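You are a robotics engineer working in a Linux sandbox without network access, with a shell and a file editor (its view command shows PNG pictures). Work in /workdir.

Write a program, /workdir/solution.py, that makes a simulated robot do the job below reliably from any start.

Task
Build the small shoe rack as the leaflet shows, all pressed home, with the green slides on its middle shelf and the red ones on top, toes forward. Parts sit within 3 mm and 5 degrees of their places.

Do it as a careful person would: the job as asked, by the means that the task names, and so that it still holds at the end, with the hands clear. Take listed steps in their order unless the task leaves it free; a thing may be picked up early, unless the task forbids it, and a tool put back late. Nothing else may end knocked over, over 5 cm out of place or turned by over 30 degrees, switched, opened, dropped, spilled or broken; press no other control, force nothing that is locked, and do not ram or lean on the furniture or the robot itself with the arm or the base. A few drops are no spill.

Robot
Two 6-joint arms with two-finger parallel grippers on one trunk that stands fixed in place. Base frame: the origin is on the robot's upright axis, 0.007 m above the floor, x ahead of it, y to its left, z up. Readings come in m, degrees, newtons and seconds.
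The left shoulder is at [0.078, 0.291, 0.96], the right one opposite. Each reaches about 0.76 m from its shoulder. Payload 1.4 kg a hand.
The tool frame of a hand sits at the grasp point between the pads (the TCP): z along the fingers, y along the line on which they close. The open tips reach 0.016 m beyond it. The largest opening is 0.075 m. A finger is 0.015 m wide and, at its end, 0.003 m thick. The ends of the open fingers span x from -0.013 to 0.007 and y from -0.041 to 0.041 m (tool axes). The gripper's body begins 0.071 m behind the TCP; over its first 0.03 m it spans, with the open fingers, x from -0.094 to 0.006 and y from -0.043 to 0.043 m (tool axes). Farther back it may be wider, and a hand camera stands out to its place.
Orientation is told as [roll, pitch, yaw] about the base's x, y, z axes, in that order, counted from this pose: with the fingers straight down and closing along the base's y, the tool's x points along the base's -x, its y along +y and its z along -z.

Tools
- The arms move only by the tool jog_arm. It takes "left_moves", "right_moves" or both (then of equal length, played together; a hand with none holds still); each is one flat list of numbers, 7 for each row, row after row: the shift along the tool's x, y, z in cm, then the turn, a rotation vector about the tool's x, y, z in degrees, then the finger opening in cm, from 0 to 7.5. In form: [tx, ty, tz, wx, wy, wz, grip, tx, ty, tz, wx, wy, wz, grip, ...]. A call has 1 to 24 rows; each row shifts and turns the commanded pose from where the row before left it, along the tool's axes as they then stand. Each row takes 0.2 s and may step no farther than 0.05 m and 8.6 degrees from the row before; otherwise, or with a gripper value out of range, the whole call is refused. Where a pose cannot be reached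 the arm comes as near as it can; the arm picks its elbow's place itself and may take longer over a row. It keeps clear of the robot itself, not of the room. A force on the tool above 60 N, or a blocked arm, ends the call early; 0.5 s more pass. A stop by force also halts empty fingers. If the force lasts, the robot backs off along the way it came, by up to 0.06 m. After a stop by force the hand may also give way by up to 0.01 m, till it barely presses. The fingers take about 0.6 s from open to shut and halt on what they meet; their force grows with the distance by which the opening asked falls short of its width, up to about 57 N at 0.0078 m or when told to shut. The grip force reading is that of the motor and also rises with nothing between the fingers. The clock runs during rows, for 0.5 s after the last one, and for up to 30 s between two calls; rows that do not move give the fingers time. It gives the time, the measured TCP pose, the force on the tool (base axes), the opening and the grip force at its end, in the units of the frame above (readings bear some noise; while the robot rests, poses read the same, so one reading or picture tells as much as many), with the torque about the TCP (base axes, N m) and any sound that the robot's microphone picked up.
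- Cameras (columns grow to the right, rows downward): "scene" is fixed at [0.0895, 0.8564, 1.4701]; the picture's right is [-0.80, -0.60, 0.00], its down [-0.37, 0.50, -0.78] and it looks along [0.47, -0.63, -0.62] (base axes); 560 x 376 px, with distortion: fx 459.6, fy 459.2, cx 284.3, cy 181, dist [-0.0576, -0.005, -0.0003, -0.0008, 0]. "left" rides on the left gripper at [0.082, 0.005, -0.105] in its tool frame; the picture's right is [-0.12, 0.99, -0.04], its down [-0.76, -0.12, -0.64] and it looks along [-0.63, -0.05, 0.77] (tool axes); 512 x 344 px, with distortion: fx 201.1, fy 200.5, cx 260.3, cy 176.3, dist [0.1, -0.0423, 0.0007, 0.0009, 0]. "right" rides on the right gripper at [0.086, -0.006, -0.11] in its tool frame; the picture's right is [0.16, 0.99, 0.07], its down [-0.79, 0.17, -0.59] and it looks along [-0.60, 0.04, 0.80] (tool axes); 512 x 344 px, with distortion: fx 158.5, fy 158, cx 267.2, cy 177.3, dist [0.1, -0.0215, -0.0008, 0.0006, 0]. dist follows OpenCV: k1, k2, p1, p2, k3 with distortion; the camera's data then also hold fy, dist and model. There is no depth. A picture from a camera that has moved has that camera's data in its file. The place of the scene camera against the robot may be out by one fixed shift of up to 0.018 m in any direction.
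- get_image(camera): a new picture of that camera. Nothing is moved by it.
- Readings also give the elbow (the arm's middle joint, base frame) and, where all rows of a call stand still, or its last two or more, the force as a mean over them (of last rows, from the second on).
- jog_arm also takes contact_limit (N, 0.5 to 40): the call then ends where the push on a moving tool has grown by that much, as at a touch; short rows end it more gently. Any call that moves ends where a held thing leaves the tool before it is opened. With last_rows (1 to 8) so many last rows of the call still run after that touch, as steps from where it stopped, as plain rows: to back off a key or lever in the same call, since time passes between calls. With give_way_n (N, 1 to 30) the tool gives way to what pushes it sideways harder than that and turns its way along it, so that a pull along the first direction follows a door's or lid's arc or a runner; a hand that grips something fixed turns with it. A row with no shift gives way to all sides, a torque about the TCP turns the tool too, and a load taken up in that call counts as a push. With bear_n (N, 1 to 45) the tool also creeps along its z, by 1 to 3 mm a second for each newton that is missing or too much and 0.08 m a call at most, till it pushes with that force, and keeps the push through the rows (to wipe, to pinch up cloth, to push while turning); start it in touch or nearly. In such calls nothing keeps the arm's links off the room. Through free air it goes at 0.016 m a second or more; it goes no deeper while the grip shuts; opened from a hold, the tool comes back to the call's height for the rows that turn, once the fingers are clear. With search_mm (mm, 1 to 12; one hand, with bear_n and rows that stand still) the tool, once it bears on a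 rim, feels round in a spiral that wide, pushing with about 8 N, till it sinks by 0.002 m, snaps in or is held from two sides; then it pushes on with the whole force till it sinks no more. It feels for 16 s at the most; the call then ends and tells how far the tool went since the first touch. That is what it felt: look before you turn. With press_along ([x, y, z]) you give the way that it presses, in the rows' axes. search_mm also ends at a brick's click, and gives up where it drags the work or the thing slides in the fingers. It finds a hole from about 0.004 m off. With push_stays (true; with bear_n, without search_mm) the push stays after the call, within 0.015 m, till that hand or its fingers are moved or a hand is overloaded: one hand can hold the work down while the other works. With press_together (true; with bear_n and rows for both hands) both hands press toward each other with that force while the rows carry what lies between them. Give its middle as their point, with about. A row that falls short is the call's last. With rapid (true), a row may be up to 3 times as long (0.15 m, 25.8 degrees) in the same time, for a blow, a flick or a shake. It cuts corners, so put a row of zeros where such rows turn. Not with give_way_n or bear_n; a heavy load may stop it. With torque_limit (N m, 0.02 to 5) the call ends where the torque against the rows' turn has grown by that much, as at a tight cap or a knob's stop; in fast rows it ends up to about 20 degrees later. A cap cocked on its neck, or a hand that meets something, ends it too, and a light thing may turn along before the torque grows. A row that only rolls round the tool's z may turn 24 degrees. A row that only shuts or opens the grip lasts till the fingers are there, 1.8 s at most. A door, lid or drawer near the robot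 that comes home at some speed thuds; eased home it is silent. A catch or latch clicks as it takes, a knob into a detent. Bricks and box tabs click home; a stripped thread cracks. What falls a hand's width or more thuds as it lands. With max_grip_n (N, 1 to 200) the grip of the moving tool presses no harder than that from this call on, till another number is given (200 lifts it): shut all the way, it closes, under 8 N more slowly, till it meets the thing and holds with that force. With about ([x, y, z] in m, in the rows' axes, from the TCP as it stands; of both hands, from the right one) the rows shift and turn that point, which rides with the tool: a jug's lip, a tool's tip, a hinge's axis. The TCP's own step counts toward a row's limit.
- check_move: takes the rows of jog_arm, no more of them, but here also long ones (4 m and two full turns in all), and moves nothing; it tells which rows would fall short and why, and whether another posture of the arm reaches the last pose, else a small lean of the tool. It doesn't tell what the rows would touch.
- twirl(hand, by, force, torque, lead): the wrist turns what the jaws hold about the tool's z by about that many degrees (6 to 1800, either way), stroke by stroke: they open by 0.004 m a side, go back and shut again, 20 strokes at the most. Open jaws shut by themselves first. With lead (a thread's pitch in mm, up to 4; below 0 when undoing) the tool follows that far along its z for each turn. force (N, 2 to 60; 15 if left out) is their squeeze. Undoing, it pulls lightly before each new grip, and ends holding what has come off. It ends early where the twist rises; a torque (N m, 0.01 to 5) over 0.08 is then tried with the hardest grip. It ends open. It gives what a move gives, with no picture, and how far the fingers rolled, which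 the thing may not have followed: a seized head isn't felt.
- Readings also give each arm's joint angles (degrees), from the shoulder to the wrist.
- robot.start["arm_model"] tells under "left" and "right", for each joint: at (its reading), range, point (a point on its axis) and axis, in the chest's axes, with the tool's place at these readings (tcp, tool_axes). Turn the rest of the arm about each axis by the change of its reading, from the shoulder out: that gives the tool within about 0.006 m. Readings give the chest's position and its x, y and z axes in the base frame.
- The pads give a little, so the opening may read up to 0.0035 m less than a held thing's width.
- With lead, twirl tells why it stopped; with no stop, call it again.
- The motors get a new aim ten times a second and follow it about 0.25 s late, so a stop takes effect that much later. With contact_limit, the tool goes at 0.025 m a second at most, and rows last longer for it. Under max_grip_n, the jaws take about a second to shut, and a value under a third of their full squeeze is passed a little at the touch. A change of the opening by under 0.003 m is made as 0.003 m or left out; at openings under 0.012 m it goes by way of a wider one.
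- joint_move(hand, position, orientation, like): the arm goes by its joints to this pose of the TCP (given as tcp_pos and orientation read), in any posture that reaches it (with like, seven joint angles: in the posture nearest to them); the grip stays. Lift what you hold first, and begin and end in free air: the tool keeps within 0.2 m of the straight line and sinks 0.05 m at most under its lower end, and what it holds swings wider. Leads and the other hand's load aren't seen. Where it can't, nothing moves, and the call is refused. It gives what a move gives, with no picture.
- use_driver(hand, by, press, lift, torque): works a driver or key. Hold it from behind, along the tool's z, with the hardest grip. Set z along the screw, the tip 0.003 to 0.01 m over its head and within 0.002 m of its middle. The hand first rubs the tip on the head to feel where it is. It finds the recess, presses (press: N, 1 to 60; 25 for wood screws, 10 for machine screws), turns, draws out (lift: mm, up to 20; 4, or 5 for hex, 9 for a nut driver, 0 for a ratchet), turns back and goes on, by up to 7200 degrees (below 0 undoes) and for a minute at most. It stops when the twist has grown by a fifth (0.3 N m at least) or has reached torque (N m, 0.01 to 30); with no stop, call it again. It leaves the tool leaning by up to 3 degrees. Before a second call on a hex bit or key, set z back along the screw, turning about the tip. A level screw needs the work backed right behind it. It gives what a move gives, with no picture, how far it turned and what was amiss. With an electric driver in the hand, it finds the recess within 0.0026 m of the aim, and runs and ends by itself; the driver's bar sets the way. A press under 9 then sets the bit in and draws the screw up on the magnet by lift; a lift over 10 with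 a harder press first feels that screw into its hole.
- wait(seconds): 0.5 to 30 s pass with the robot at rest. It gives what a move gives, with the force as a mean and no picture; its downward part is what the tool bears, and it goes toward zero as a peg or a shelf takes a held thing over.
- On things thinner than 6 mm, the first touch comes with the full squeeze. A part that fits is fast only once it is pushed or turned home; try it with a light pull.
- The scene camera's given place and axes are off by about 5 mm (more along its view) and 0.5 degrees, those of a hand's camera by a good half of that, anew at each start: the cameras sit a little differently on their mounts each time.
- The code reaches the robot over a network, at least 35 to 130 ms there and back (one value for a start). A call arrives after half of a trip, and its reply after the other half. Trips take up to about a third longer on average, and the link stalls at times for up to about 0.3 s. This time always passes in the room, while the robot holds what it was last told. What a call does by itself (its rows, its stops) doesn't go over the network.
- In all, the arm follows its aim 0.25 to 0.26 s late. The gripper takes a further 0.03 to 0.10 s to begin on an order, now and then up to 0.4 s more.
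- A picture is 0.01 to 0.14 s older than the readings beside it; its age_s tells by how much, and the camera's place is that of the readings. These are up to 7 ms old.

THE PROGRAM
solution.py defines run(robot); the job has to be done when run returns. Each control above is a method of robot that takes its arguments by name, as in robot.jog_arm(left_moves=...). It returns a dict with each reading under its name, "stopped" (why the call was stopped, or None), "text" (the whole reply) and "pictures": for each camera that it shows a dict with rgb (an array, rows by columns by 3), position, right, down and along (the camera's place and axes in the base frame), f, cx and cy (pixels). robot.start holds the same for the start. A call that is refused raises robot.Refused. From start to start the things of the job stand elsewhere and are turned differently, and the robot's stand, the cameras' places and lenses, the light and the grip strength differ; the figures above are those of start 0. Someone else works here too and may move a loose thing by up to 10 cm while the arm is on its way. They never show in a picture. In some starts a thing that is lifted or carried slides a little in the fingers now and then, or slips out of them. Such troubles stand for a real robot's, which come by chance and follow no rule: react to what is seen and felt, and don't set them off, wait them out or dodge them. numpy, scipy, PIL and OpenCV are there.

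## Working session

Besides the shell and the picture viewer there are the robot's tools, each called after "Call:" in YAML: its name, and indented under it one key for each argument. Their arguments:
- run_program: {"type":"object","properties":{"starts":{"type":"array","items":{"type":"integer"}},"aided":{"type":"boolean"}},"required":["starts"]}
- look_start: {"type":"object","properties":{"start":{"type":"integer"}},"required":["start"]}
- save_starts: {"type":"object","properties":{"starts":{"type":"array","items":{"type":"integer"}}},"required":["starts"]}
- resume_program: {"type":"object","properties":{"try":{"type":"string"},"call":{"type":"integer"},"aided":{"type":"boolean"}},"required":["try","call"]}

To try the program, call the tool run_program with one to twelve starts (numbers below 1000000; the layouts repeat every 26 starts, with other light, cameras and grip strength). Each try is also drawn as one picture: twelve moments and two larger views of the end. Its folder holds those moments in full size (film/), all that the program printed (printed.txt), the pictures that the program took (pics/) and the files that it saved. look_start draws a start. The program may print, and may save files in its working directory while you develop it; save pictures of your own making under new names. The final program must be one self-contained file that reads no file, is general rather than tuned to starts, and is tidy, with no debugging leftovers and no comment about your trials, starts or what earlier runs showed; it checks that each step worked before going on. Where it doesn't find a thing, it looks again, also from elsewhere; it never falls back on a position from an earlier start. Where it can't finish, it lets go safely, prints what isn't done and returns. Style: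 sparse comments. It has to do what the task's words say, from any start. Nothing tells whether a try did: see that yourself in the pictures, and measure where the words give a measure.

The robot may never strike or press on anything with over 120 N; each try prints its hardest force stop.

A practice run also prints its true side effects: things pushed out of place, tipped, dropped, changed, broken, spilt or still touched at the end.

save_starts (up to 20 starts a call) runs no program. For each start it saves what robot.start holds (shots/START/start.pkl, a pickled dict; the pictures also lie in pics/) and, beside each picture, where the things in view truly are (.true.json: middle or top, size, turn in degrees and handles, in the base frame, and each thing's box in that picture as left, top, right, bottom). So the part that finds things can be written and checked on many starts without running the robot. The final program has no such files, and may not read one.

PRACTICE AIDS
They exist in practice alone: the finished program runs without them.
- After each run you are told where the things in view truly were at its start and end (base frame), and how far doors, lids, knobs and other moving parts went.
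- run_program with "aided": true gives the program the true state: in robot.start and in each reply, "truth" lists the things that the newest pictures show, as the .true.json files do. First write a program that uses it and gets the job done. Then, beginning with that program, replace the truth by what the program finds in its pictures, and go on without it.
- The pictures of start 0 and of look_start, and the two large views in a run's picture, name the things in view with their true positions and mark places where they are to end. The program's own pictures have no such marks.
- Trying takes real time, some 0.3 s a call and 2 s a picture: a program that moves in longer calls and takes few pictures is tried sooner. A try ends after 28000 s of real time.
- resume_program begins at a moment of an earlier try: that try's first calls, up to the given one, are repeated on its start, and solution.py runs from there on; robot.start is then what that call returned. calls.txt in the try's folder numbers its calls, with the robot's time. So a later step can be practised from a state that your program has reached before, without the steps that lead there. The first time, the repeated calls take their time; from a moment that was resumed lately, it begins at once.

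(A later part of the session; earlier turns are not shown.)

```bash
cd /workdir && cat src/job.py
```

```text
# ---------------------------------------------------------------- the job

PARKED = {"left": pose(tool_axes(40, 28), (0.22, 0.43, 1.05)), "right": pose(tool_axes(0, 28), (0.26, -0.31, 1.05))}
RAISED = {hand: pose(tool_axes(5 * side, 72), (0.3, 0.32 * side, 1.28)) for hand, side in SIDE.items()}
SPRING_BACK = 0.0008  # of a slide, towards its heel, when its strap is let go


class Landings:
    """Learns from missed landings how the arm drifts as it sinks, and where a hole that is known so roughly may yet be."""

    def __init__(self, rng, doubt):
        self.holes, self.odds = rng.normal(0, doubt, (300, 2)), np.ones(300)
        self.spot = self.aim = np.zeros(2)
        self.drifts = [np.zeros(2)]

    def chance(self, spot):
        return np.exp(-(length(self.holes - spot[..., None, :]) / 0.0011) ** 2)

    def missed(self, start, end):
        self.drifts.append(np.clip(0.7 * (end - start), -0.002, 0.002))
        self.odds *= 1 - 0.85 * self.chance(start + self.drifts[-1])
        self.spot = self.holes[np.argmax(self.chance(self.holes) @ self.odds)]
        self.aim = self.spot - np.sum(self.drifts, 0) / (len(self.drifts) - 0.7)


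class Job:
    def __init__(self, robot):
        self.world = World(robot.start)
        self.arms = Arms(robot, self.world)
        self.eyes = Eyes(robot, self.world, self.arms)
        self.planner = Planner(self.world)
        self.failures = 0

    def park(self, hand):
        carried = self.world.held(OTHER[hand])
        goal = (RAISED if carried and carried.shape is SHELF else PARKED)[hand]
        if gap(self.world.hand(hand), goal)[0] > 0.03:
            self.arms.opening[hand] = OPEN
            self.arms.travel(hand, goal)

    def take(self, hand, thing, grip):
        """Closes the hand on a thing."""
        world, arms = self.world, self.arms
        company = [world.block, thing] if thing.parent is world.block else [thing]
        cameras = [hand] + [other for other in SIDE if other == thing.parent] + ["scene"]
        planned = world.place(thing) @ grip.T
        arms.opening[hand] = grip.opening
        arms.travel(hand, arms.standoff(hand, planned, 0.05))
        for distance, stride in ((0.035, 0.015), (0, 0.008)):
            self.eyes.confirm(cameras, company)
            if gap(planned, world.place(thing) @ grip.T)[0] > 0.02:
                raise Trouble(f"the {thing.name} has moved")
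            arms.opening[hand], T = self.planner.entry(hand, thing, grip)
            arms.glide(hand, backed(world.place(thing) @ T, distance), stride)
        self.eyes.look(cameras, company)
        log("grip miss", pd(inv(world.place(thing) @ T) @ world.hand(hand)), "nudge", mm(gap(T, grip.T)[0]), mm(arms.opening[hand]))
        if gap(world.place(thing) @ T, world.hand(hand))[0] > 0.002:
            arms.glide(hand, world.place(thing) @ T, 0.004)
        arms.grip(hand, 0, 25 if thing.shape is SLIDE else 200)
        log("width", world.width[hand], grip.width)
        if not (0.5 if thing.shape is SLIDE else 0.75) * grip.width - 0.002 < world.width[hand] < 1.1 * grip.width + 0.002:
            world.attach(thing, None if thing.parent is world.block else thing.parent)
            raise Trouble(f"the fingers missed the {thing.name}")
        thing.girth = max(grip.width, world.width[hand])
        world.attach(thing, hand)
        world.loosen(thing, spread([0.5, 2 + 1000 * gap(T, grip.T)[0], 0.5], [2, 0.5, 2]), world.hand(hand))
        world.assume(lambda X: untwist(world.relative(thing, hand, X) @ grip.T)[:, 1::2], spread(0.4, 0.7)[1::2])

    def fetch(self, hand, thing, grip):
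        self.park(OTHER[hand])
        self.take(hand, thing, grip)
        self.arms.back_off(hand, 0.04, UP)

    def carrying(self, hand, place):
        """The hand's pose at which what it holds has this place."""
        return place @ inv(self.world.relative(self.world.held(hand), hand))

    def carry(self, hand, place, height):
        """Takes what the hand holds to some height over a place; ends early, telling False, if it slides in the fingers."""
        world, thing = self.world, self.world.held(hand)
        held = world.relative(thing, hand)

        def steady():
            self.eyes.look([hand, "scene"] if thing.shape is SHELF else [hand], [thing])
            log("slip", pd(world.relative(thing, hand) @ inv(held)))
            far, turn = gap(inv(held), inv(world.relative(thing, hand)))
            return far < 0.008 and turn < 5

        return self.arms.travel(hand, self.arms.standoff(hand, self.carrying(hand, place), height, UP), steady)

    def release(self, hand, parent=None):
        world, thing = self.world, self.world.held(hand)
        self.arms.relax(hand)
        if thing:
            world.attach(thing, parent)
            world.loosen(thing, spread(1.5, 1.5))
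        self.arms.grip(hand, min((thing.girth if thing else world.width[hand]) + 0.015, OPEN))
        self.arms.back_off(hand, 0.04)

    def hand_over(self, giver, goal):
        thing = self.world.held(giver)
        place, grip = self.planner.meeting(giver, goal)
        if self.carry(giver, place, 0):
            self.take(OTHER[giver], thing, grip)
            self.release(giver)

    def put_down(self, hand, goal=None):
        place = self.planner.station(hand, goal)
        if self.carry(hand, place, 0.03):
            self.arms.glide(hand, self.carrying(hand, place), 0.01)
            self.release(hand)

    def bring(self, things, parent, T):
        """Brings one of the things over pose T in the parent; tells the hand and the pose for the way round it is held."""
        world, planner = self.world, self.planner
        for _ in range(12):
            goal = world.within(parent, T)
            hand = next((hand for hand in SIDE if world.held(hand)), None)
            if hand is None:
                self.fetch(*planner.pick(things, goal))
                continue
            things = [world.held(hand)]
            self.park(OTHER[hand])
            way = planner.delivery(hand, goal)
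            if way is None:
                (self.put_down if things[0].shape is SLIDE else self.hand_over)(hand, goal)
            elif self.carry(hand, world.within(parent, T @ way), 0.035):
                return hand, T @ way
        raise Trouble(f"no grip suits the {things[0].name}")

    def miss(self, thing, parent, T, spots, X=None):
        """How far the thing's spots lie from where they would at pose T in the parent."""
        return apply(self.world.place(thing, X) - self.world.within(parent, T, X), spots * self.world.size)

    def lower(self, hand, parent, T, spots, depth, play):
        """Sets what the hand holds down at pose T, where its spots go in by depth if they are no farther off than play."""
        world, arms, thing = self.world, self.arms, self.world.held(hand)
        T, landings = shift(z=depth) @ T, Landings(world.rng, 0.0014 if depth else 0)

        def goal(height):
            return self.carrying(hand, shift(*landings.aim, height) @ world.within(parent, T))

        def look():
            self.eyes.look([hand, OTHER[hand]], [parent, thing])
            miss = self.miss(thing, parent, T, spots)
            log("seen", *mm(miss), arms.force[hand], "aim", mm(landings.aim))
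            return miss[:, :2], miss[:, 2]

        def arrived():
            if depth:
                return heights.max() < -depth * world.size / 2 and length(aside).max() < 0.0035
            borne = arms.force[hand][2] > free + 3
            return heights.mean() < (0.003 if borne else 0.001) and length(aside).max() < play + 0.0003

        for turn in range(4):
            if turn % 2 == 0:
                self.eyes.watch(OTHER[hand], [parent, thing], apply(world.within(parent, T), spots * world.size) + 0.01 * UP)
            self.eyes.confirm([OTHER[hand], hand, "scene"], [parent, thing])
            arms.glide(hand, goal(0.014))
            for n in range(6):
                arms.approach(hand, goal(0.003 if n else 0.006), 0.008 * UP, n > 0)
                (aside, heights), free = look(), arms.force[hand][2]
                start, play = aside, play + 0.00005
                if length(aside - landings.aim).max() > play and heights.max() > -0.002:
                    continue
                for _ in range(3):
                    arms.sink(hand, heights.mean() + 0.001 + depth * (0.33 if heights.max() > -0.002 else 0.8))
                    aside, heights = look()
                    if arrived():
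                        return
                    astray = length(aside - landings.spot).max() > (play if heights.max() > -0.002 else 0.0035)
                    if astray or arms.force[hand][2] > free + 7:
                        break
                landings.missed(start.mean(0), aside.mean(0))
                log("landed beside")
                if thing.shape is TUBE and arms.force[hand][2] > free + 2.5:
                    world.assume(lambda X: self.miss(thing, parent, T, spots, X)[..., 2], [0.0012])
                if arms.force[hand][2] > free + 7:
                    break
            arms.glide(hand, shift(z=0.02 - heights.min()) @ world.hand(hand), 0.008)
        raise Trouble(f"the {thing.name} didn't get to its place")

    def push(self, thing, spots):
        """Presses a part home with the shut fingers, a hand on each spot."""
        world, arms = self.world, self.arms
        pushes = self.planner.pushes(thing, apply(world.place(thing), spots * world.size))
        for hand in SIDE:
            self.park(hand)
        for hand, T, _ in pushes:
            log("push", hand, 180 - tilt_of(T), _)
            arms.opening[hand] = 0
            arms.travel(hand, arms.standoff(hand, world.place(thing) @ T, 0.03, UP))
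            self.eyes.confirm([hand, "scene"], [thing])
            arms.glide(hand, shift(z=0.014) @ world.place(thing) @ T)
            for again in (False, True, True):
                over = shift(z=0.005) @ world.place(thing) @ T
                if not again or gap(over, world.hand(hand))[0] > 0.002:
                    arms.approach(hand, over, 0.008 * UP, again)
                    self.eyes.look([hand], [thing])
            log("push miss", pd(inv(shift(z=0.005) @ world.place(thing) @ T) @ world.hand(hand)))
            arms.sink(hand, (world.hand(hand) - world.place(thing) @ T)[2, 3])
        arms.press({hand: apply(world.hand(hand), contact) for hand, _, contact in pushes}, 19 if len(spots) > 1 else 24)
        world.stir(thing.root(), 1.5, 0.5)
        for hand, _, _ in pushes:
            arms.back_off(hand, 0.03, UP)

    def fit(self, things, parent, home, spots, tops):
        """Puts one of the things at pose home, where it enters at its spots, and presses on its tops till it snaps in."""
        world, arms = self.world, self.arms
        thing = next((thing for thing in things if thing.parent is parent), None)
        if thing is None:
            hand, T = self.bring(things, parent, home)
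            thing, spots = world.held(hand), apply(inv(T) @ home, spots)
            self.lower(hand, parent, T, spots, SOCKET_DEPTH, 0.001 if thing.shape is TUBE else 0.0008)
            if thing.shape is TUBE:
                arms.press({hand: world.hand(hand)[:3, 3]}, 19)
                world.stir(parent.root(), 1.5, 0.5)
                if not arms.snaps:
                    self.eyes.confirm([OTHER[hand], hand], [parent, thing])
                    log("after pressing", mm(self.miss(thing, parent, T, spots)))
                    if length(self.miss(thing, parent, T, spots) / [0.0025, 0.0025, 0.008]) > 1:
                        arms.back_off(hand, 0.03, UP)
                        raise Trouble("the tube isn't in its socket")
            world.put(thing, parent, home, spread([0.3, 0.3, 1.5], 0.3 if arms.snaps else 1))
            self.release(hand)
        if not arms.snaps:
            self.push(thing, tops)
        if not arms.snaps:
            raise Trouble(f"the {thing.name} didn't snap in")
        world.put(thing, parent, home, spread(0.3, 0.15))
        thing.done = True

    def set_tube(self, shelf, corner):
        tubes = [tube for tube in self.world.tubes if not tube.done]
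        if self.world.relative(self.world.shelves[1], self.world.block)[0, 3] > 0:
            tubes.reverse()  # the block is emptied from the side where the next shelf lies
        if self.failures < 5:
            tubes = self.world.fallen() or tubes
        self.fit(tubes, shelf, self.world.facing(shelf) @ shift(*corner - SOCKET_DEPTH * UP), 0 * UP[None], TUBE_LENGTH * UP[None])

    def set_shelf(self, shelf, below):
        self.fit([shelf], below, self.world.facing(below) @ shift(z=STOREY), CORNERS - SHELF_HEIGHT * UP, HUBS)

    def berth(self, shelf, side):
        """A slide's place on a shelf, with its toe towards the robot."""
        return self.world.facing(shelf) @ pose(rz(-90), (side * SLIDE_AT, 0, 0))

    def lies_at(self, slide, shelf, home, play):
        self.eyes.confirm([*SIDE, "scene"], [shelf, slide])
        off = untwist(inv(home) @ self.world.relative(slide, shelf))
        log("slide off", pd(twist(off)))
        return length(off[:2]) < play and abs(off[2]) < 0.004 and length(off[3:]) < np.radians(3.5)

    def set_slide(self, colour, shelf, side):
        world, home = self.world, self.berth(shelf, side)
        slides = [slide for slide in world.slides if slide.colour == colour and not slide.done]
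        aloft = [slide for slide in slides if slide.placed() and world.place(slide)[2, 3] > world.floor + STOREY]
        hand = self.bring(aloft or slides, shelf, home)[0]
        slide = world.held(hand)
        self.lower(hand, shelf, home @ shift(SPRING_BACK), SLIDE_SPOTS, 0, 0.0011)
        self.release(hand, shelf)
        world.assume(lambda X: untwist(inv(home) @ world.relative(slide, shelf, X))[:, 2:5], spread(0.4, 0.5)[2:5])
        slide.done = self.lies_at(slide, shelf, home, 0.0019 + 0.00013 * self.failures)
        if not slide.done:
            raise Trouble(f"the {slide.name} lies off its place")

    def check_slide(self, colour, shelf, side):
        """Sets a slide anew if it hasn't stayed in its place."""
        world, home = self.world, self.berth(shelf, side)
        for slide in world.slides:
            if slide.done and gap(home, world.relative(slide, shelf))[0] < SLIDE_AT:
                slide.done = False
                world.stir(slide, 1, 1)
                self.eyes.watch("left", [shelf, slide], apply(world.place(slide), SLIDE_SPOTS))
                slide.done = self.lies_at(slide, shelf, home, 0.0026)
                if slide.done:
                    return
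        self.set_slide(colour, shelf, side)

    def steps(self):
        world, checks = self.world, []
        blue, cream, pink = world.shelves

        def reach(spot):
            return min(length(apply(world.place(blue) @ world.facing(blue), spot) - arm_base(hand)) for hand in SIDE)

        for below, above, colour in ((blue, cream, "green"), (cream, pink, "red")):
            for corner in sorted(CORNERS, key=lambda corner: (-corner[1], -reach(corner))):
                yield f"a tube on the {below.name}", self.set_tube, (below, corner)
            yield from checks
            yield f"the {above.name}", self.set_shelf, (above, below)
            sides = sorted((1, -1), key=lambda side: -reach([side * SLIDE_AT, 0, 0]))
            for side in sides:
                yield f"a {colour} slide", self.set_slide, (colour, above, side)
            checks = [(f"the check of a {colour} slide", self.check_slide, (colour, above, side)) for side in sides]
        yield from checks

    def draw_back(self):
        """Takes the hands out into free air; one that is shut without a proper hold opens first."""
        world, arms = self.world, self.arms
        for hand in SIDE:
            thing = world.held(hand)
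            if thing and world.width[hand] < 0.003:
                thing.parent = thing.T = None
            with contextlib.suppress(Trouble):
                if world.held(hand) or arms.opening[hand]:
                    arms.back_off(hand, 0, UP if thing else None)
                else:
                    self.release(hand)

    def attempt(self, step, *arguments):
        self.arms.snaps = 0
        for self.failures in range(7):
            self.planner.whim = max(self.failures - 1, 0) / 2
            try:
                return step(*arguments)
            except Trouble:
                log("TROUBLE", sys.exc_info()[1])
                self.draw_back()
                self.eyes.review()
        step(*arguments)

    def let_go(self):
        self.draw_back()
        for hand in SIDE:
            for _ in range(3):
                with contextlib.suppress(Trouble):
                    if self.world.held(hand):
                        self.put_down(hand)
            with contextlib.suppress(Trouble):
                if not self.world.held(hand):
                    self.park(hand)


def run(robot):
    job, left = Job(robot), ["the whole rack"]
    try:
        job.eyes.survey()
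        steps = list(job.steps())
        for n, (_, step, arguments) in enumerate(steps):
            left = [name for name, _, _ in steps[n:]]
            job.attempt(step, *arguments)
    except Trouble as trouble:
        print(f"Stopped because {trouble}. Not done: {', '.join(left)}.")
    finally:
        job.let_go()
```

```bash
cd /workdir && cat src/eyes.py src/hunt.py src/devhooks.py
```

```text
# ---------------------------------------------------------------- finding things

# Places to look round from (for the left hand, mirrored for the right): x, y, z, heading, tilt.
LOOKOUTS = [(0.36, 0.37, 1.05, -8, 24), (0.40, 0.17, 1.08, -28, 32), (0.33, 0.20, 1.03, 25, 12), (0.50, 0.30, 1.03, -60, 38),
            (0.24, 0.42, 1.02, 0, 2), (0.54, 0.36, 1.05, 10, 36)]


def lookout(hand, n):
    x, y, z, heading, tilt = LOOKOUTS[n]
    return pose(tool_axes(SIDE[hand] * heading, tilt), (x, SIDE[hand] * y, z))


def lying(thing):
    """How a thing lies on the work."""
    if thing.shape is TUBE:
        return pose(ry(90), (-TUBE_LENGTH / 2, 0, TUBE_RADIUS))
    return shift(z=SHELF_HEIGHT if thing.shape is SHELF else 0.0)


class Eyes:
    def __init__(self, robot, world, arms):
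        self.robot, self.world, self.arms = robot, world, arms
        self.gauged, self.first_views = {"scene"}, []

    def view(self, camera):
        return self.world.view(camera, self.robot.get_image(camera=camera)["pictures"][camera])

    def tour(self):
        """Pictures of all cameras, with the free hands at one lookout after another."""
        world, arms = self.world, self.arms
        for n in range(len(LOOKOUTS)):
            for hand in SIDE:
                q = world.joints_for(hand, lookout(hand, n))[0]
                if not world.held(hand) and arms.room(hand, q, world.obstacles(hand), OPEN) > 0.04:
                    arms.opening[hand] = OPEN
                    with contextlib.suppress(Trouble):
                        arms.travel(hand, lookout(hand, n))
            yield [self.view(camera) for camera in ("scene", *SIDE)]

    def survey(self):
        """Finds all things and, from the shelves' patterns, the errors of arms and cameras."""
        world = self.world
        colours = {camera: {} for camera in world.lens}

        def scan(view):
            self.first_views.append((view, world.q.get(view.camera)))
            for shelf in set(world.shelves) & self.scan(view):
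                colours[view.camera][shelf] = np.median(colour_of(view, shelf, shelf.fit), 0)

        for hand in SIDE:
            world.see_fingers(world.lens[hand])
            world.mask_hand(world.lens[hand])
        scan(world.lens["scene"])
        for n, views in enumerate(self.tour()):
            for view in views:
                scan(view)
            compared = [seen for seen in colours.values() if len(seen) == 3]
            if n >= 2 and compared and len(world.known()) == len(world.things) and all(colours[hand] for hand in SIDE):
                break
        else:
            missing = {thing.name for thing in world.things if not thing.placed()}
            raise Trouble("not found: " + (", ".join(missing) or "a clear view of the shelves"))
        tone = {shelf: sum(seen[shelf] for seen in compared) for shelf in world.shelves}
        blue = min(tone, key=lambda shelf: tone[shelf] @ [1, -1])
        world.shelves = [blue] + sorted(set(tone) - {blue}, key=lambda shelf: tone[shelf] @ [1, 0.5])
        for shelf, colour in zip(world.shelves, ("blue", "cream", "pink")):
            shelf.name, shelf.colour = colour + " shelf", colour
        world.rest(blue, lying(blue), True)
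        world.mark_out()

    def review(self):
        """Looks round till every thing has been seen again, where it was or elsewhere."""
        world, seen, sightings = self.world, set(), []
        for thing in world.known():
            if thing.root() is thing:
                world.stir(thing, 3, 2)
        for views in self.tour():
            for view in views:
                seen |= self.scan(view, seen | {thing.root() for thing in seen})
                sightings.append(Sighting(world, view, world.camera(view.camera)))
            if all(thing in seen and world.vagueness(thing) < 0.003 or thing.done or thing.parent in (*SIDE, world.block) for thing in world.things):
                break
        for slide in (slide for slide in world.slides if slide.placed() and slide.parent is None):
            T = world.place(slide)
            top = world.top(T[:3, 3] + 0.01 * UP)
            if abs(T[2, 3] - top) < 0.006 and tilt_of(T) < 7:
                world.rest(slide, shift(z=(top - world.floor) / world.size), False)
        for tube in world.fallen():
            self.hunt(tube, sightings)

    def hunt(self, tube, sightings):
        """Takes a closer look at where a fallen tube seems to lie, till that place stands the test."""
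        world, middle = self.world, np.zeros(3)
        old = [Sighting(world, view, world.camera(view.camera, q=q)) for view, q in self.first_views]
        for _ in range(5):
            tube.T = None
            T, merit = TubeHunt(world, old, sightings).best()
            spots = apply(T, np.outer([0, 0.5, 1], TUBE_LENGTH * world.size * UP))
            log("hunt", merit, spots[1], tilt_of(T))
            if merit < 0.15:
                return
            world.put(tube, None, T, spread(0.5, 0.5))
            world.loosen(tube, spread([2, 2, 4], 2), pose(T[:3, :3], spots[1]))
            if length(spots[1] - middle) < 0.02:
                return
            middle = spots[1]
            shelf = min(filter(Thing.placed, world.shelves), key=lambda shelf: length(world.place(shelf)[:3, 3] - middle))
            for hand in (hand for hand in SIDE if not world.held(hand)):
                with contextlib.suppress(Trouble):
                    self.watch(hand, [shelf, tube], spots)
                    view = self.view(hand)
                    world.locate(view, shelf)
                    sightings += 2 * [Sighting(world, view, world.camera(hand))]
                    self.arms.travel(hand, lookout(hand, 4))

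    def scan(self, view, sure=()):
        """The things that a picture shows; those that aren't where they were are looked for all over it."""
        world, seen = self.world, set()
        fits = {shelf: shelf.placed() and world.match(view, shelf) for shelf in world.shelves}
        for shelf in sorted((s for s in fits if fits[s]), key=lambda s: -fits[s].count * fits[s].share ** 4):
            if world.locate(view, shelf):
                seen.add(shelf)
                self.gauged.add(view.camera)
        if view.camera not in self.gauged and any(shelf.placed() for shelf in world.shelves):
            return seen
        for thing in world.things:
            if thing in seen or thing.shape is TUBE and (thing.done or thing.parent in (None, world.block)):
                continue
            found = world.locate(view, thing) if thing.placed() else False
            if found is False and thing.parent not in SIDE and not thing.done and thing not in sure:
                found = thing.shape is not TUBE and world.search(view, thing, self.ways(thing))
            if found:
                seen.add(thing)
        return seen

    def ways(self, thing):
        """How a thing may lie. Once the job has begun, a slide may have fallen on a shelf."""
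        world, heights = self.world, {0.0}
        if thing.shape is SLIDE and world.ground is not None:
            heights |= {SHELF_HEIGHT + n * STOREY * shelf.done for n, shelf in enumerate(world.shelves)}
        return [shift(z=height) @ lying(thing) for height in sorted(heights)]

    def look(self, cameras, things, wary=False):
        """Takes new pictures and returns the things that they show. If wary, what is held is expected to have slipped."""
        world, seen, denied = self.world, set(), set()
        views = [self.view(camera) for camera in cameras]
        for thing in world.known():
            if thing.root() is thing:
                world.stir(thing, 0.3, 0.3 if thing.parent in SIDE else 0.15)
        anchors = [shelf for shelf in world.shelves if shelf.parent not in SIDE]
        slipping = [thing for thing in things if wary and thing.parent in SIDE]
        for group in (anchors, [thing for thing in things if thing not in anchors + slipping]):
            for view, thing in itertools.product(views, group):
                found = world.locate(view, thing) if thing.placed() else None
                if found:
                    seen |= {thing, thing.root()}
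                elif found is False:
                    denied.add((view, thing))
        for thing in things:
            doubted = thing in slipping or any((view, thing) in denied for view in views)
            if doubted and (thing.root() not in seen or thing.parent in SIDE or thing.shape is SLIDE):
                if self.follow(thing, sorted(views, key=lambda view: (view, thing) not in denied)):
                    seen |= {thing, thing.root()}
            if thing in slipping and thing in seen and thing.shape is TUBE and world.see_foot(views, thing):
                self.follow(thing, views)
        return seen

    def follow(self, thing, views):
        """Looks ever farther round a thing's place, and keeps the place on which the pictures agree best."""
        world, root, held = self.world, thing.root(), thing.parent in SIDE
        before = world.snapshot(root)
        best = 0, before
        for n, (mm, deg) in enumerate([(2, 2.5), (6, 8), (10, 20)] if held else [(0, 0), (3, 2), (8, 8)]):
            world.stir(root, mm, deg)
            fits = [world.locate(view, thing) and thing.fit for view in views]
            merit = 0.85 ** n * sum(0.5 if fit is None else fit and fit.share ** 4 for fit in fits)
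            if any(fits) and merit > best[0]:
                best = merit, world.snapshot(root)
            world.restore(root, before)
            if False not in fits and all(fit.share > 0.8 * held for fit in fits if fit):
                break
        world.restore(root, best[1])
        return best[0] > 0

    def confirm(self, cameras, things):
        seen = self.look(cameras, things, True)
        for thing in things:
            if thing.root() not in seen:
                raise Trouble(f"the {thing.name} isn't seen where it should be")

    def sight(self, camera, poses, things, focus):
        """Information on how two things stand to each other that a camera would get from each of the poses."""
        world, lens, doubt = self.world, self.world.lens[camera], 0
        for thing in things:
            own = thing.shape.marks
            P = apply(world.place(thing), own * world.size)
            ray = P - poses[:, None, :3, 3]
            eyes = np.repeat(poses[:, :3, 3], len(P), 0)
            shown = lens.shows(apply(inv(poses), P))[1]
            shown &= ~hidden(eyes, eyes + ray.reshape(-1, 3), *world.screens(camera, [thing])).reshape(shown.shape)
            weight = shown * (lens.f[0] / np.maximum(length(ray), 0.15) / 0.2) ** 2 / len(P)
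            if thing.shape is SHELF:
                weight *= np.clip(-3 * unit(ray)[..., 2] - 0.5, 0.02, 1) ** 2
            weight *= np.clip(5 * shown.mean(1, keepdims=True) - 1.5, 0, 1)
            across = np.eye(3) - unit(ray)[..., None] * unit(ray)[..., None, :]
            J = point_motion(P - focus)
            doubt = doubt + inv(np.einsum("pia,np,npij,pjb->nab", J, weight, across, J, optimize=True) + np.diag(spread(30, 3) ** -2))
        return inv(doubt)

    def vantage(self, hand, things, spots):
        """A pose from which this hand's camera best helps the others to see how two things meet at the spots."""
        world, focus, n = self.world, spots.mean(0), 4000
        heading, tilt, roll, far = world.rng.uniform([-150, 15, -70, 0.13], [150, 100, 70, 0.45], (n, 4)).T
        axes = tool_axes(heading, tilt) @ rz(roll + 90)
        cameras = pose(axes @ rot(world.rng.normal([0.1, 0, 0], [0.25, 0.35, 0], (n, 3))), focus - far[:, None] * axes[..., 2])
        poses = cameras @ inv(world.on_hand(hand))
        q, room = world.joints_for(hand, poses)
        keep = np.flatnonzero(room > 8)
        keep = keep[self.arms.room(hand, q[keep], world.obstacles(hand), OPEN) > 0.035][:300]
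        if not len(keep):
            return None
        info = self.sight(hand, cameras[keep], things, focus)
        for camera in world.lens:
            info += 0.3 * self.sight(camera, world.camera(camera)[None], things, focus)
        J = point_motion(spots - focus) * [[1], [1], [0.5]]
        error = np.sqrt(np.einsum("pia,nab,pib->n", J, inv(info), J) / len(spots))
        return poses[keep[np.argmin(error * (1 + length(q[keep] - world.q[hand]) / 600))]]

    def watch(self, hand, things, spots):
        vantage = self.vantage(hand, things, spots)
        if vantage is not None:
            self.arms.opening[hand] = OPEN
            self.arms.travel(hand, vantage)


class Sighting:
    """A picture made ready to look for a tube in. Its colours are red over green, blue over green and brightness, less the mat's."""

    TONE, TONE_RANGE, NOT_MAT = np.float32([[0.25, -0.05, 0.3], [0.55, 0.9, 1.2], [18, -5, 13]])
    ACROSS = np.float32([-1.4, -0.6, 0, 0.6, 1.4])[:, None, None, None]

    def __init__(self, world, view, camera):
        self.view, self.eye, self.T, self.radius = view, camera[:3, 3], np.float32(inv(camera)), np.float32(TUBE_RADIUS * world.size)
        self.screens = world.screens(view.camera, world.fallen())
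        mat = world.ground_spots(400)
        uv, shown = view.shows(apply(self.T, mat))
        shown &= ~hidden(self.eye, mat, *self.screens)
        self.image = np.log(view.soft + 10) @ np.float32([[3, 0, 0], [-3, -3, 1], [0, 3, 0]])
        self.image -= np.median(sample(self.image, uv[shown | ~shown.any()]), 0)

    def signs(self, P, careful):
        """For rows of points along tubes, the outer two beyond the ends: how plainly an even bar shows there, if they are in view."""
        C = apply(self.T, P)
        uv, shown = self.view.shows(C)
        aside = self.view.project(C + unit(np.cross(C[:, :1], C[:, -1:])) * self.radius)[0] - uv
        colour = sample(self.image, uv + self.ACROSS * aside)
        body = colour[:, :, 1:-1]
        sides = np.sqrt(np.tanh(length(body[[1, 3]] - body[[0, 4]]) / 0.25).prod(0))
        uneven = np.square(np.diff(body[1:4], axis=2, append=body[1:4, :, -3:-2])).sum((0, 3)) / 0.3 ** 2
        unlike = length((body[2] - self.TONE) / self.TONE_RANGE) ** 4 + np.exp(np.minimum(3 - body[2] @ self.NOT_MAT, 9))
        tips = np.tanh(length(colour[2][:, [0, -1]] - body[2][:, [0, -1]]) / 0.25)
        if careful:
            shown &= ~hidden(self.eye, P.reshape(-1, 3), *self.screens).reshape(shown.shape)
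        weight = shown * (0.4 if self.view.camera == "scene" else 1.0)
        return weight * np.c_[tips[:, 0], sides / (1 + uneven + unlike), tips[:, 1]], weight


class TubeHunt:
    """Finds a fallen tube: a bar that new pictures show and old ones don't. A guess is the tube's two ends."""

    ALONG = np.r_[-0.07, np.linspace(0.06, 0.94, 8), 1.07][:, None]

    def __init__(self, world, old, new):
        self.world, self.old, self.new, self.long = world, old, new, TUBE_LENGTH * world.size

    def points(self, ends):
        return np.float32(ends[:, :1] + self.ALONG * (ends[:, 1:] - ends[:, :1]))

    def merit(self, sightings, ends, careful):
        P = self.points(ends.reshape(-1, 2, 3))
        total, count = sum(np.array(sighting.signs(P, careful)) for sighting in sightings)
        signs = total / (count + 1.5)
        return (signs[:, 1:-1].mean(1) * (0.2 + np.sqrt(signs[:, 0] * signs[:, -1]))).reshape(ends.shape[:-2])

    def guesses(self, n=12000):
        """Tubes strewn round block and rack, lying or standing on what is under them, and one in each hole of the block."""
        world, rng = self.world, self.world.rng
        middles = rng.normal((world.place(world.block) + world.place(world.shelves[0]))[:3, 3] / 2, [0.12, 0.16, 0], (n, 3))
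        middles[:, 2] += rng.choice([0.06, 0.2], n)
        ways, arms = rz(rng.uniform(0, 180, n))[..., 0], np.linspace(0.04, 0.5, 7) * self.long
        near, far = (world.top(middles[:, None] + side * arms[:, None] * ways[:, None]) for side in (-1, 1))
        slopes = (far[:, None] - near[..., None]) / (arms + arms[:, None])
        heights = (near[..., None] + slopes * arms[:, None]).reshape(n, -1)
        middles[:, 2] = heights.max(1) + TUBE_RADIUS
        ways[:, 2] = slopes.reshape(n, -1)[np.arange(n), heights.argmax(1)]
        feet = np.vstack([middles[::6] - TUBE_RADIUS * UP, apply(world.place(world.block), BLOCK_HOLES * world.size)])
        ends = np.vstack([self.spanning(middles[:, None], ways[:, None]), np.stack([feet, feet + self.long * UP], 1)])
        return ends[self.possible(ends)]

    def possible(self, ends):
        """Whether guesses keep out of things and fences, and aren't just the rim of a shelf."""
        world, core = self.world, self.points(ends)[:, 2:-2]
        free = (clearance(core[:, 1:-1], 0.003, *world.boxes((), False), 0) > 0) & (clearance(core, 0.015, *world.boxes(world.things), 0) > 0)
        for shelf in filter(Thing.placed, world.shelves):
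            P = apply(inv(world.place(shelf)), core)
            free &= np.hypot((np.abs(P[..., :2]) - SHELF_HALF * world.size).max(-1) + 0.004, P[..., 2]).max(1) > 0.015
        return free

    def spanning(self, middles, ways):
        return middles + unit(ways) * [[-self.long / 2], [self.long / 2]]

    def round_about(self, ends, step, n):
        rng, ends = self.world.rng, ends[:, None]
        way = unit(np.diff(ends, axis=2))
        moves = rng.normal(size=(len(ends), n, 2, 3)) + rng.normal(0, 3, (len(ends), n, 1, 1)) * way
        tries = np.concatenate([ends, ends + step * moves * (1 - way ** 2 * UP)], 1)
        return self.spanning(tries.mean(2, keepdims=True), np.diff(tries, axis=2))

    def staleness(self, ends, step, n):
        """How much of a guess's merit the old pictures have, too; that doesn't speak against a tube in the block."""
        outside = box_distance(apply(inv(self.world.place(self.world.block)), ends), BLOCK.boxes[0] * self.world.size).min(1) > 0
        leaning = np.abs(ends[:, 0, 2] - ends[:, 1, 2]) < 0.95 * self.long
        return 0.7 * (outside | leaning) * self.merit(self.old, self.round_about(ends, step, n), False).max(1)

    def best(self):
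        """The likeliest pose and its merit."""
        batches = [self.guesses() for _ in range(12)]
        ends = np.vstack([batch[np.argsort(-self.merit(self.new, batch, False))[:100]] for batch in batches])
        merits = self.merit(self.new, ends, True) - self.staleness(ends, 0.001, 5)
        for keep, step in ((120, 0.004), (60, 0.003), (30, 0.002), (12, 0.001)):
            tries = self.round_about(ends[np.argsort(-merits)[:keep]], step, 60)
            merits = self.merit(self.new, tries, keep <= 30)
            ends = tries[np.arange(keep), merits.argmax(1)]
            merits = merits.max(1) * self.possible(ends) - self.staleness(ends, 0.002, 60)
        foot, top = ends[merits.argmax()]
        x, y, z = unit(top - foot)
        return pose(rz(np.degrees(np.arctan2(y, x))) @ ry(np.degrees(np.arctan2(np.hypot(x, y), z))), foot), merits.max()


# ---- dev only
import sys, pickle, time, traceback, copy
np.set_printoptions(precision=4, suppress=True, linewidth=200)
LOG = dict(t=0.0, n=0, truth=[], views=[], calls=[], moves=[])
def log(*a):
    if a[0] != '  view': flush()
    print('[%5.0f #%d]' % (LOG['t'], len(LOG['calls'])), *a, file=open('log.txt', 'a'))
def mm(v): return (np.asarray(v) * 1000).round(1)
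def pd(T): d = untwist(T); return '%s %s' % (mm(d[:3]), np.degrees(d[3:]).round(2))
class Spy:
    def __init__(s, r): s.r = r; s.start = r.start; s.Refused = r.Refused; LOG['truth'] = r.start.get('truth') or []; 
    def jog_arm(s, **k):
        r = s.r.jog_arm(**k); LOG['t'] = r['time']
        ex = [l for l in r['text'].split('\n') if not l.startswith(('left_', 'right_', 'time', 'chest', 'stops so', 'stopped')) and 'joints allow' not in l]
        if ex or r['stopped']: log('ROBOT', r['stopped'], ex)
        LOG['calls'].append({a: b for a, b in r.items() if a not in ('pictures', 'truth', 'text')})
        return r
    def joint_move(s, **k):
        try: r = s.r.joint_move(**k)
        except s.Refused as e: log('ROBOT refused', e); LOG['calls'].append(k); raise
        LOG['t'] = r['time']; LOG['calls'].append({a: b for a, b in r.items() if a not in ('pictures', 'truth', 'text')})
        if r['stopped']: log('ROBOT', r['stopped'])
        return r
    def get_image(s, **k):
        r = s.r.get_image(**k); LOG['truth'] = r.get('truth') or []; LOG['calls'].append(k); return r
def state(w):
    ix = lambda p: w.things.index(p) if isinstance(p, Thing) else p
    return dict(x=w.x.copy(), P=w.P.copy(), q=dict(w.q), width=dict(w.width), fences=list(w.fences), ground=getattr(w, 'ground', None), shelves=[ix(t) for t in w.shelves],
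                things=[(t.name, t.colour, ix(t.parent), t.T, t.done) for t in w.things], girth=[t.girth for t in w.things])
def flush():
    for v in LOG['views']:
        im = cv2.resize(v.rgb, None, fx=2, fy=2, interpolation=cv2.INTER_CUBIC)
        for ok, f in v.drawn:
            for u, m in zip(f.uv, f.met): cv2.circle(im, tuple(int(a) for a in u * 2 + 1), 1, ((0, 255, 0) if ok else (255, 255, 0)) if m else (255, 0, 0), -1)
        cv2.imwrite('o%03d.jpg' % v.n, (im if v.camera == 'scene' else im[::-1, ::-1])[..., ::-1])
        log('  view', v.n, v.camera, ' '.join(v.notes))
    LOG['views'] = []
def hook():
    ov, om, ol, os_, osend = World.view, World.match, World.locate, World.search, Arms.send
    def view(w, camera, picture):
        any(u.notes for u in LOG['views']) and flush(); v = ov(w, camera, picture); LOG['n'] += 1; v.n = LOG['n']; v.drawn = []; v.notes = []; LOG['views'].append(v)
        pickle.dump(dict(cam=camera, pic=picture, state=state(w), truth=LOG['truth'], t=LOG['t'], call=len(LOG['calls'])), open('v%03d.pkl' % v.n, 'wb'))
        return v
    def match(w, v, t): w.last = om(w, v, t); return w.last
    def locate(w, v, t, *a, **k):
        r = ol(w, v, t, *a, **k); f = w.last
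        if f and hasattr(v, 'notes'):
            v.notes.append('%s%s%d(%d,%.2f,%.1f)' % ('' if r else '!', t.name[:2] if 'block' not in t.name else 'BL', w.things.index(t), f.count, f.share, getattr(f, 'surprise', 0)))
            if f.count: v.drawn.append((r, f))
        return r
    def search(w, v, t, *a, **k):
        r = os_(w, v, t, *a, **k)
        if hasattr(v, 'notes'):
            v.notes.append('S:%s%d=%s' % (t.name[:2], w.things.index(t), r and '%d,%.2f' % (t.fit.count, t.fit.share)))
            if r: v.drawn.append((r, t.fit))
        return r
    def send(a, paths, *r, **k):
        flush(); a0, q0 = dict(a.aim), dict(a.world.q)
        try: osend(a, paths, *r, **k)
        finally: LOG['moves'] += [(h, sys._getframe(1).f_code.co_name, a0[h], q0[h], a.aim[h], a.world.q[h], np.array(p), a.force[h], LOG['t']) for h, p in paths.items()]
    World.view, World.match, World.locate, World.search, Arms.send = view, match, locate, search, send
def compare(w, truth):
    out = []
    for t in w.known():
        T = w.place(t); c = apply(T, t.shape.middle * w.size)
        o = [u for u in truth if t.name in u['name'] and ('block' in t.name) == ('block' in u['name'])]
        if o and t.shape is not TUBE:
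            u = min(o, key=lambda u: length(c - u['centre']))
            out.append('%s %s %.1f' % (t.name[:3], mm(c - u['centre']).round(0), wrap(yaw_of(T) - u['yaw'], 360 if t.shape is SLIDE else 180)))
    return ' | '.join(out)

def set_state(w, d):
    th = lambda p: w.things[p] if isinstance(p, int) else p
    w.x, w.P, w.q, w.width, w.fences, w.ground = d['x'].copy(), d['P'].copy(), dict(d['q']), dict(d['width']), list(d['fences']), d['ground']
    w.shelves = [th(i) for i in d['shelves']]
    for t, (t.name, t.colour, p, t.T, t.done) in zip(w.things, d['things']): t.parent = th(p)
    for t, g in zip(w.things, d.get('girth') or [SLIDE_WIDTH * w.size if t.shape is SLIDE else 0.016 for t in w.things]): t.girth = g
def checkpoint(job, name):
    a = job.arms; log('CHECKPOINT', name)
    pickle.dump(dict(state=state(job.world), arms={k: v for k, v in vars(a).items() if k not in ('robot', 'world', 'reply')}, start={k: v for k, v in a.robot.start.items() if k != 'truth'}, call=len(LOG['calls'])), open('c%s.pkl' % name, 'wb'))
def dev_job(robot):
    hook(); robot = Spy(robot)
    if 'RESUME' not in globals():
        job = Job(robot); job.eyes.survey(); flush()
        if robot.start.get('truth'): log(compare(job.world, robot.start['truth']), job.world.size)
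        return job
    import base64, zlib
    c = pickle.loads(zlib.decompress(base64.b64decode(RESUME))); robot.start = c['start']; LOG['calls'] = [None] * c['call']
    job = Job(robot)
    for h in SIDE: job.world.mask_hand(job.world.lens[h])
    set_state(job.world, c['state']); vars(job.arms).update(c['arms'])
    return job
def trace(cls, *names):
    def wrap_(f, n):
        def g(s, *a, **k):
            flush(); log('>', n, *[x if isinstance(x, str) else '%s%d' % (x.name, s.world.things.index(x)) if isinstance(x, Thing) else 'tilt %.0f' % (180 - tilt_of(x.T)) if isinstance(x, Grip) else '' for x in a])
            return f(s, *a, **k)
        return g
    for n in names: setattr(cls, n, wrap_(getattr(cls, n), n))
def finish():
    flush(); pickle.dump(LOG['calls'], open('calls.pkl', 'wb')); pickle.dump(LOG['moves'], open('moves.pkl', 'wb')); import resource; print('cpu %.0f MB %d' % (time.process_time(), resource.getrusage(0).ru_maxrss // 1024))
```

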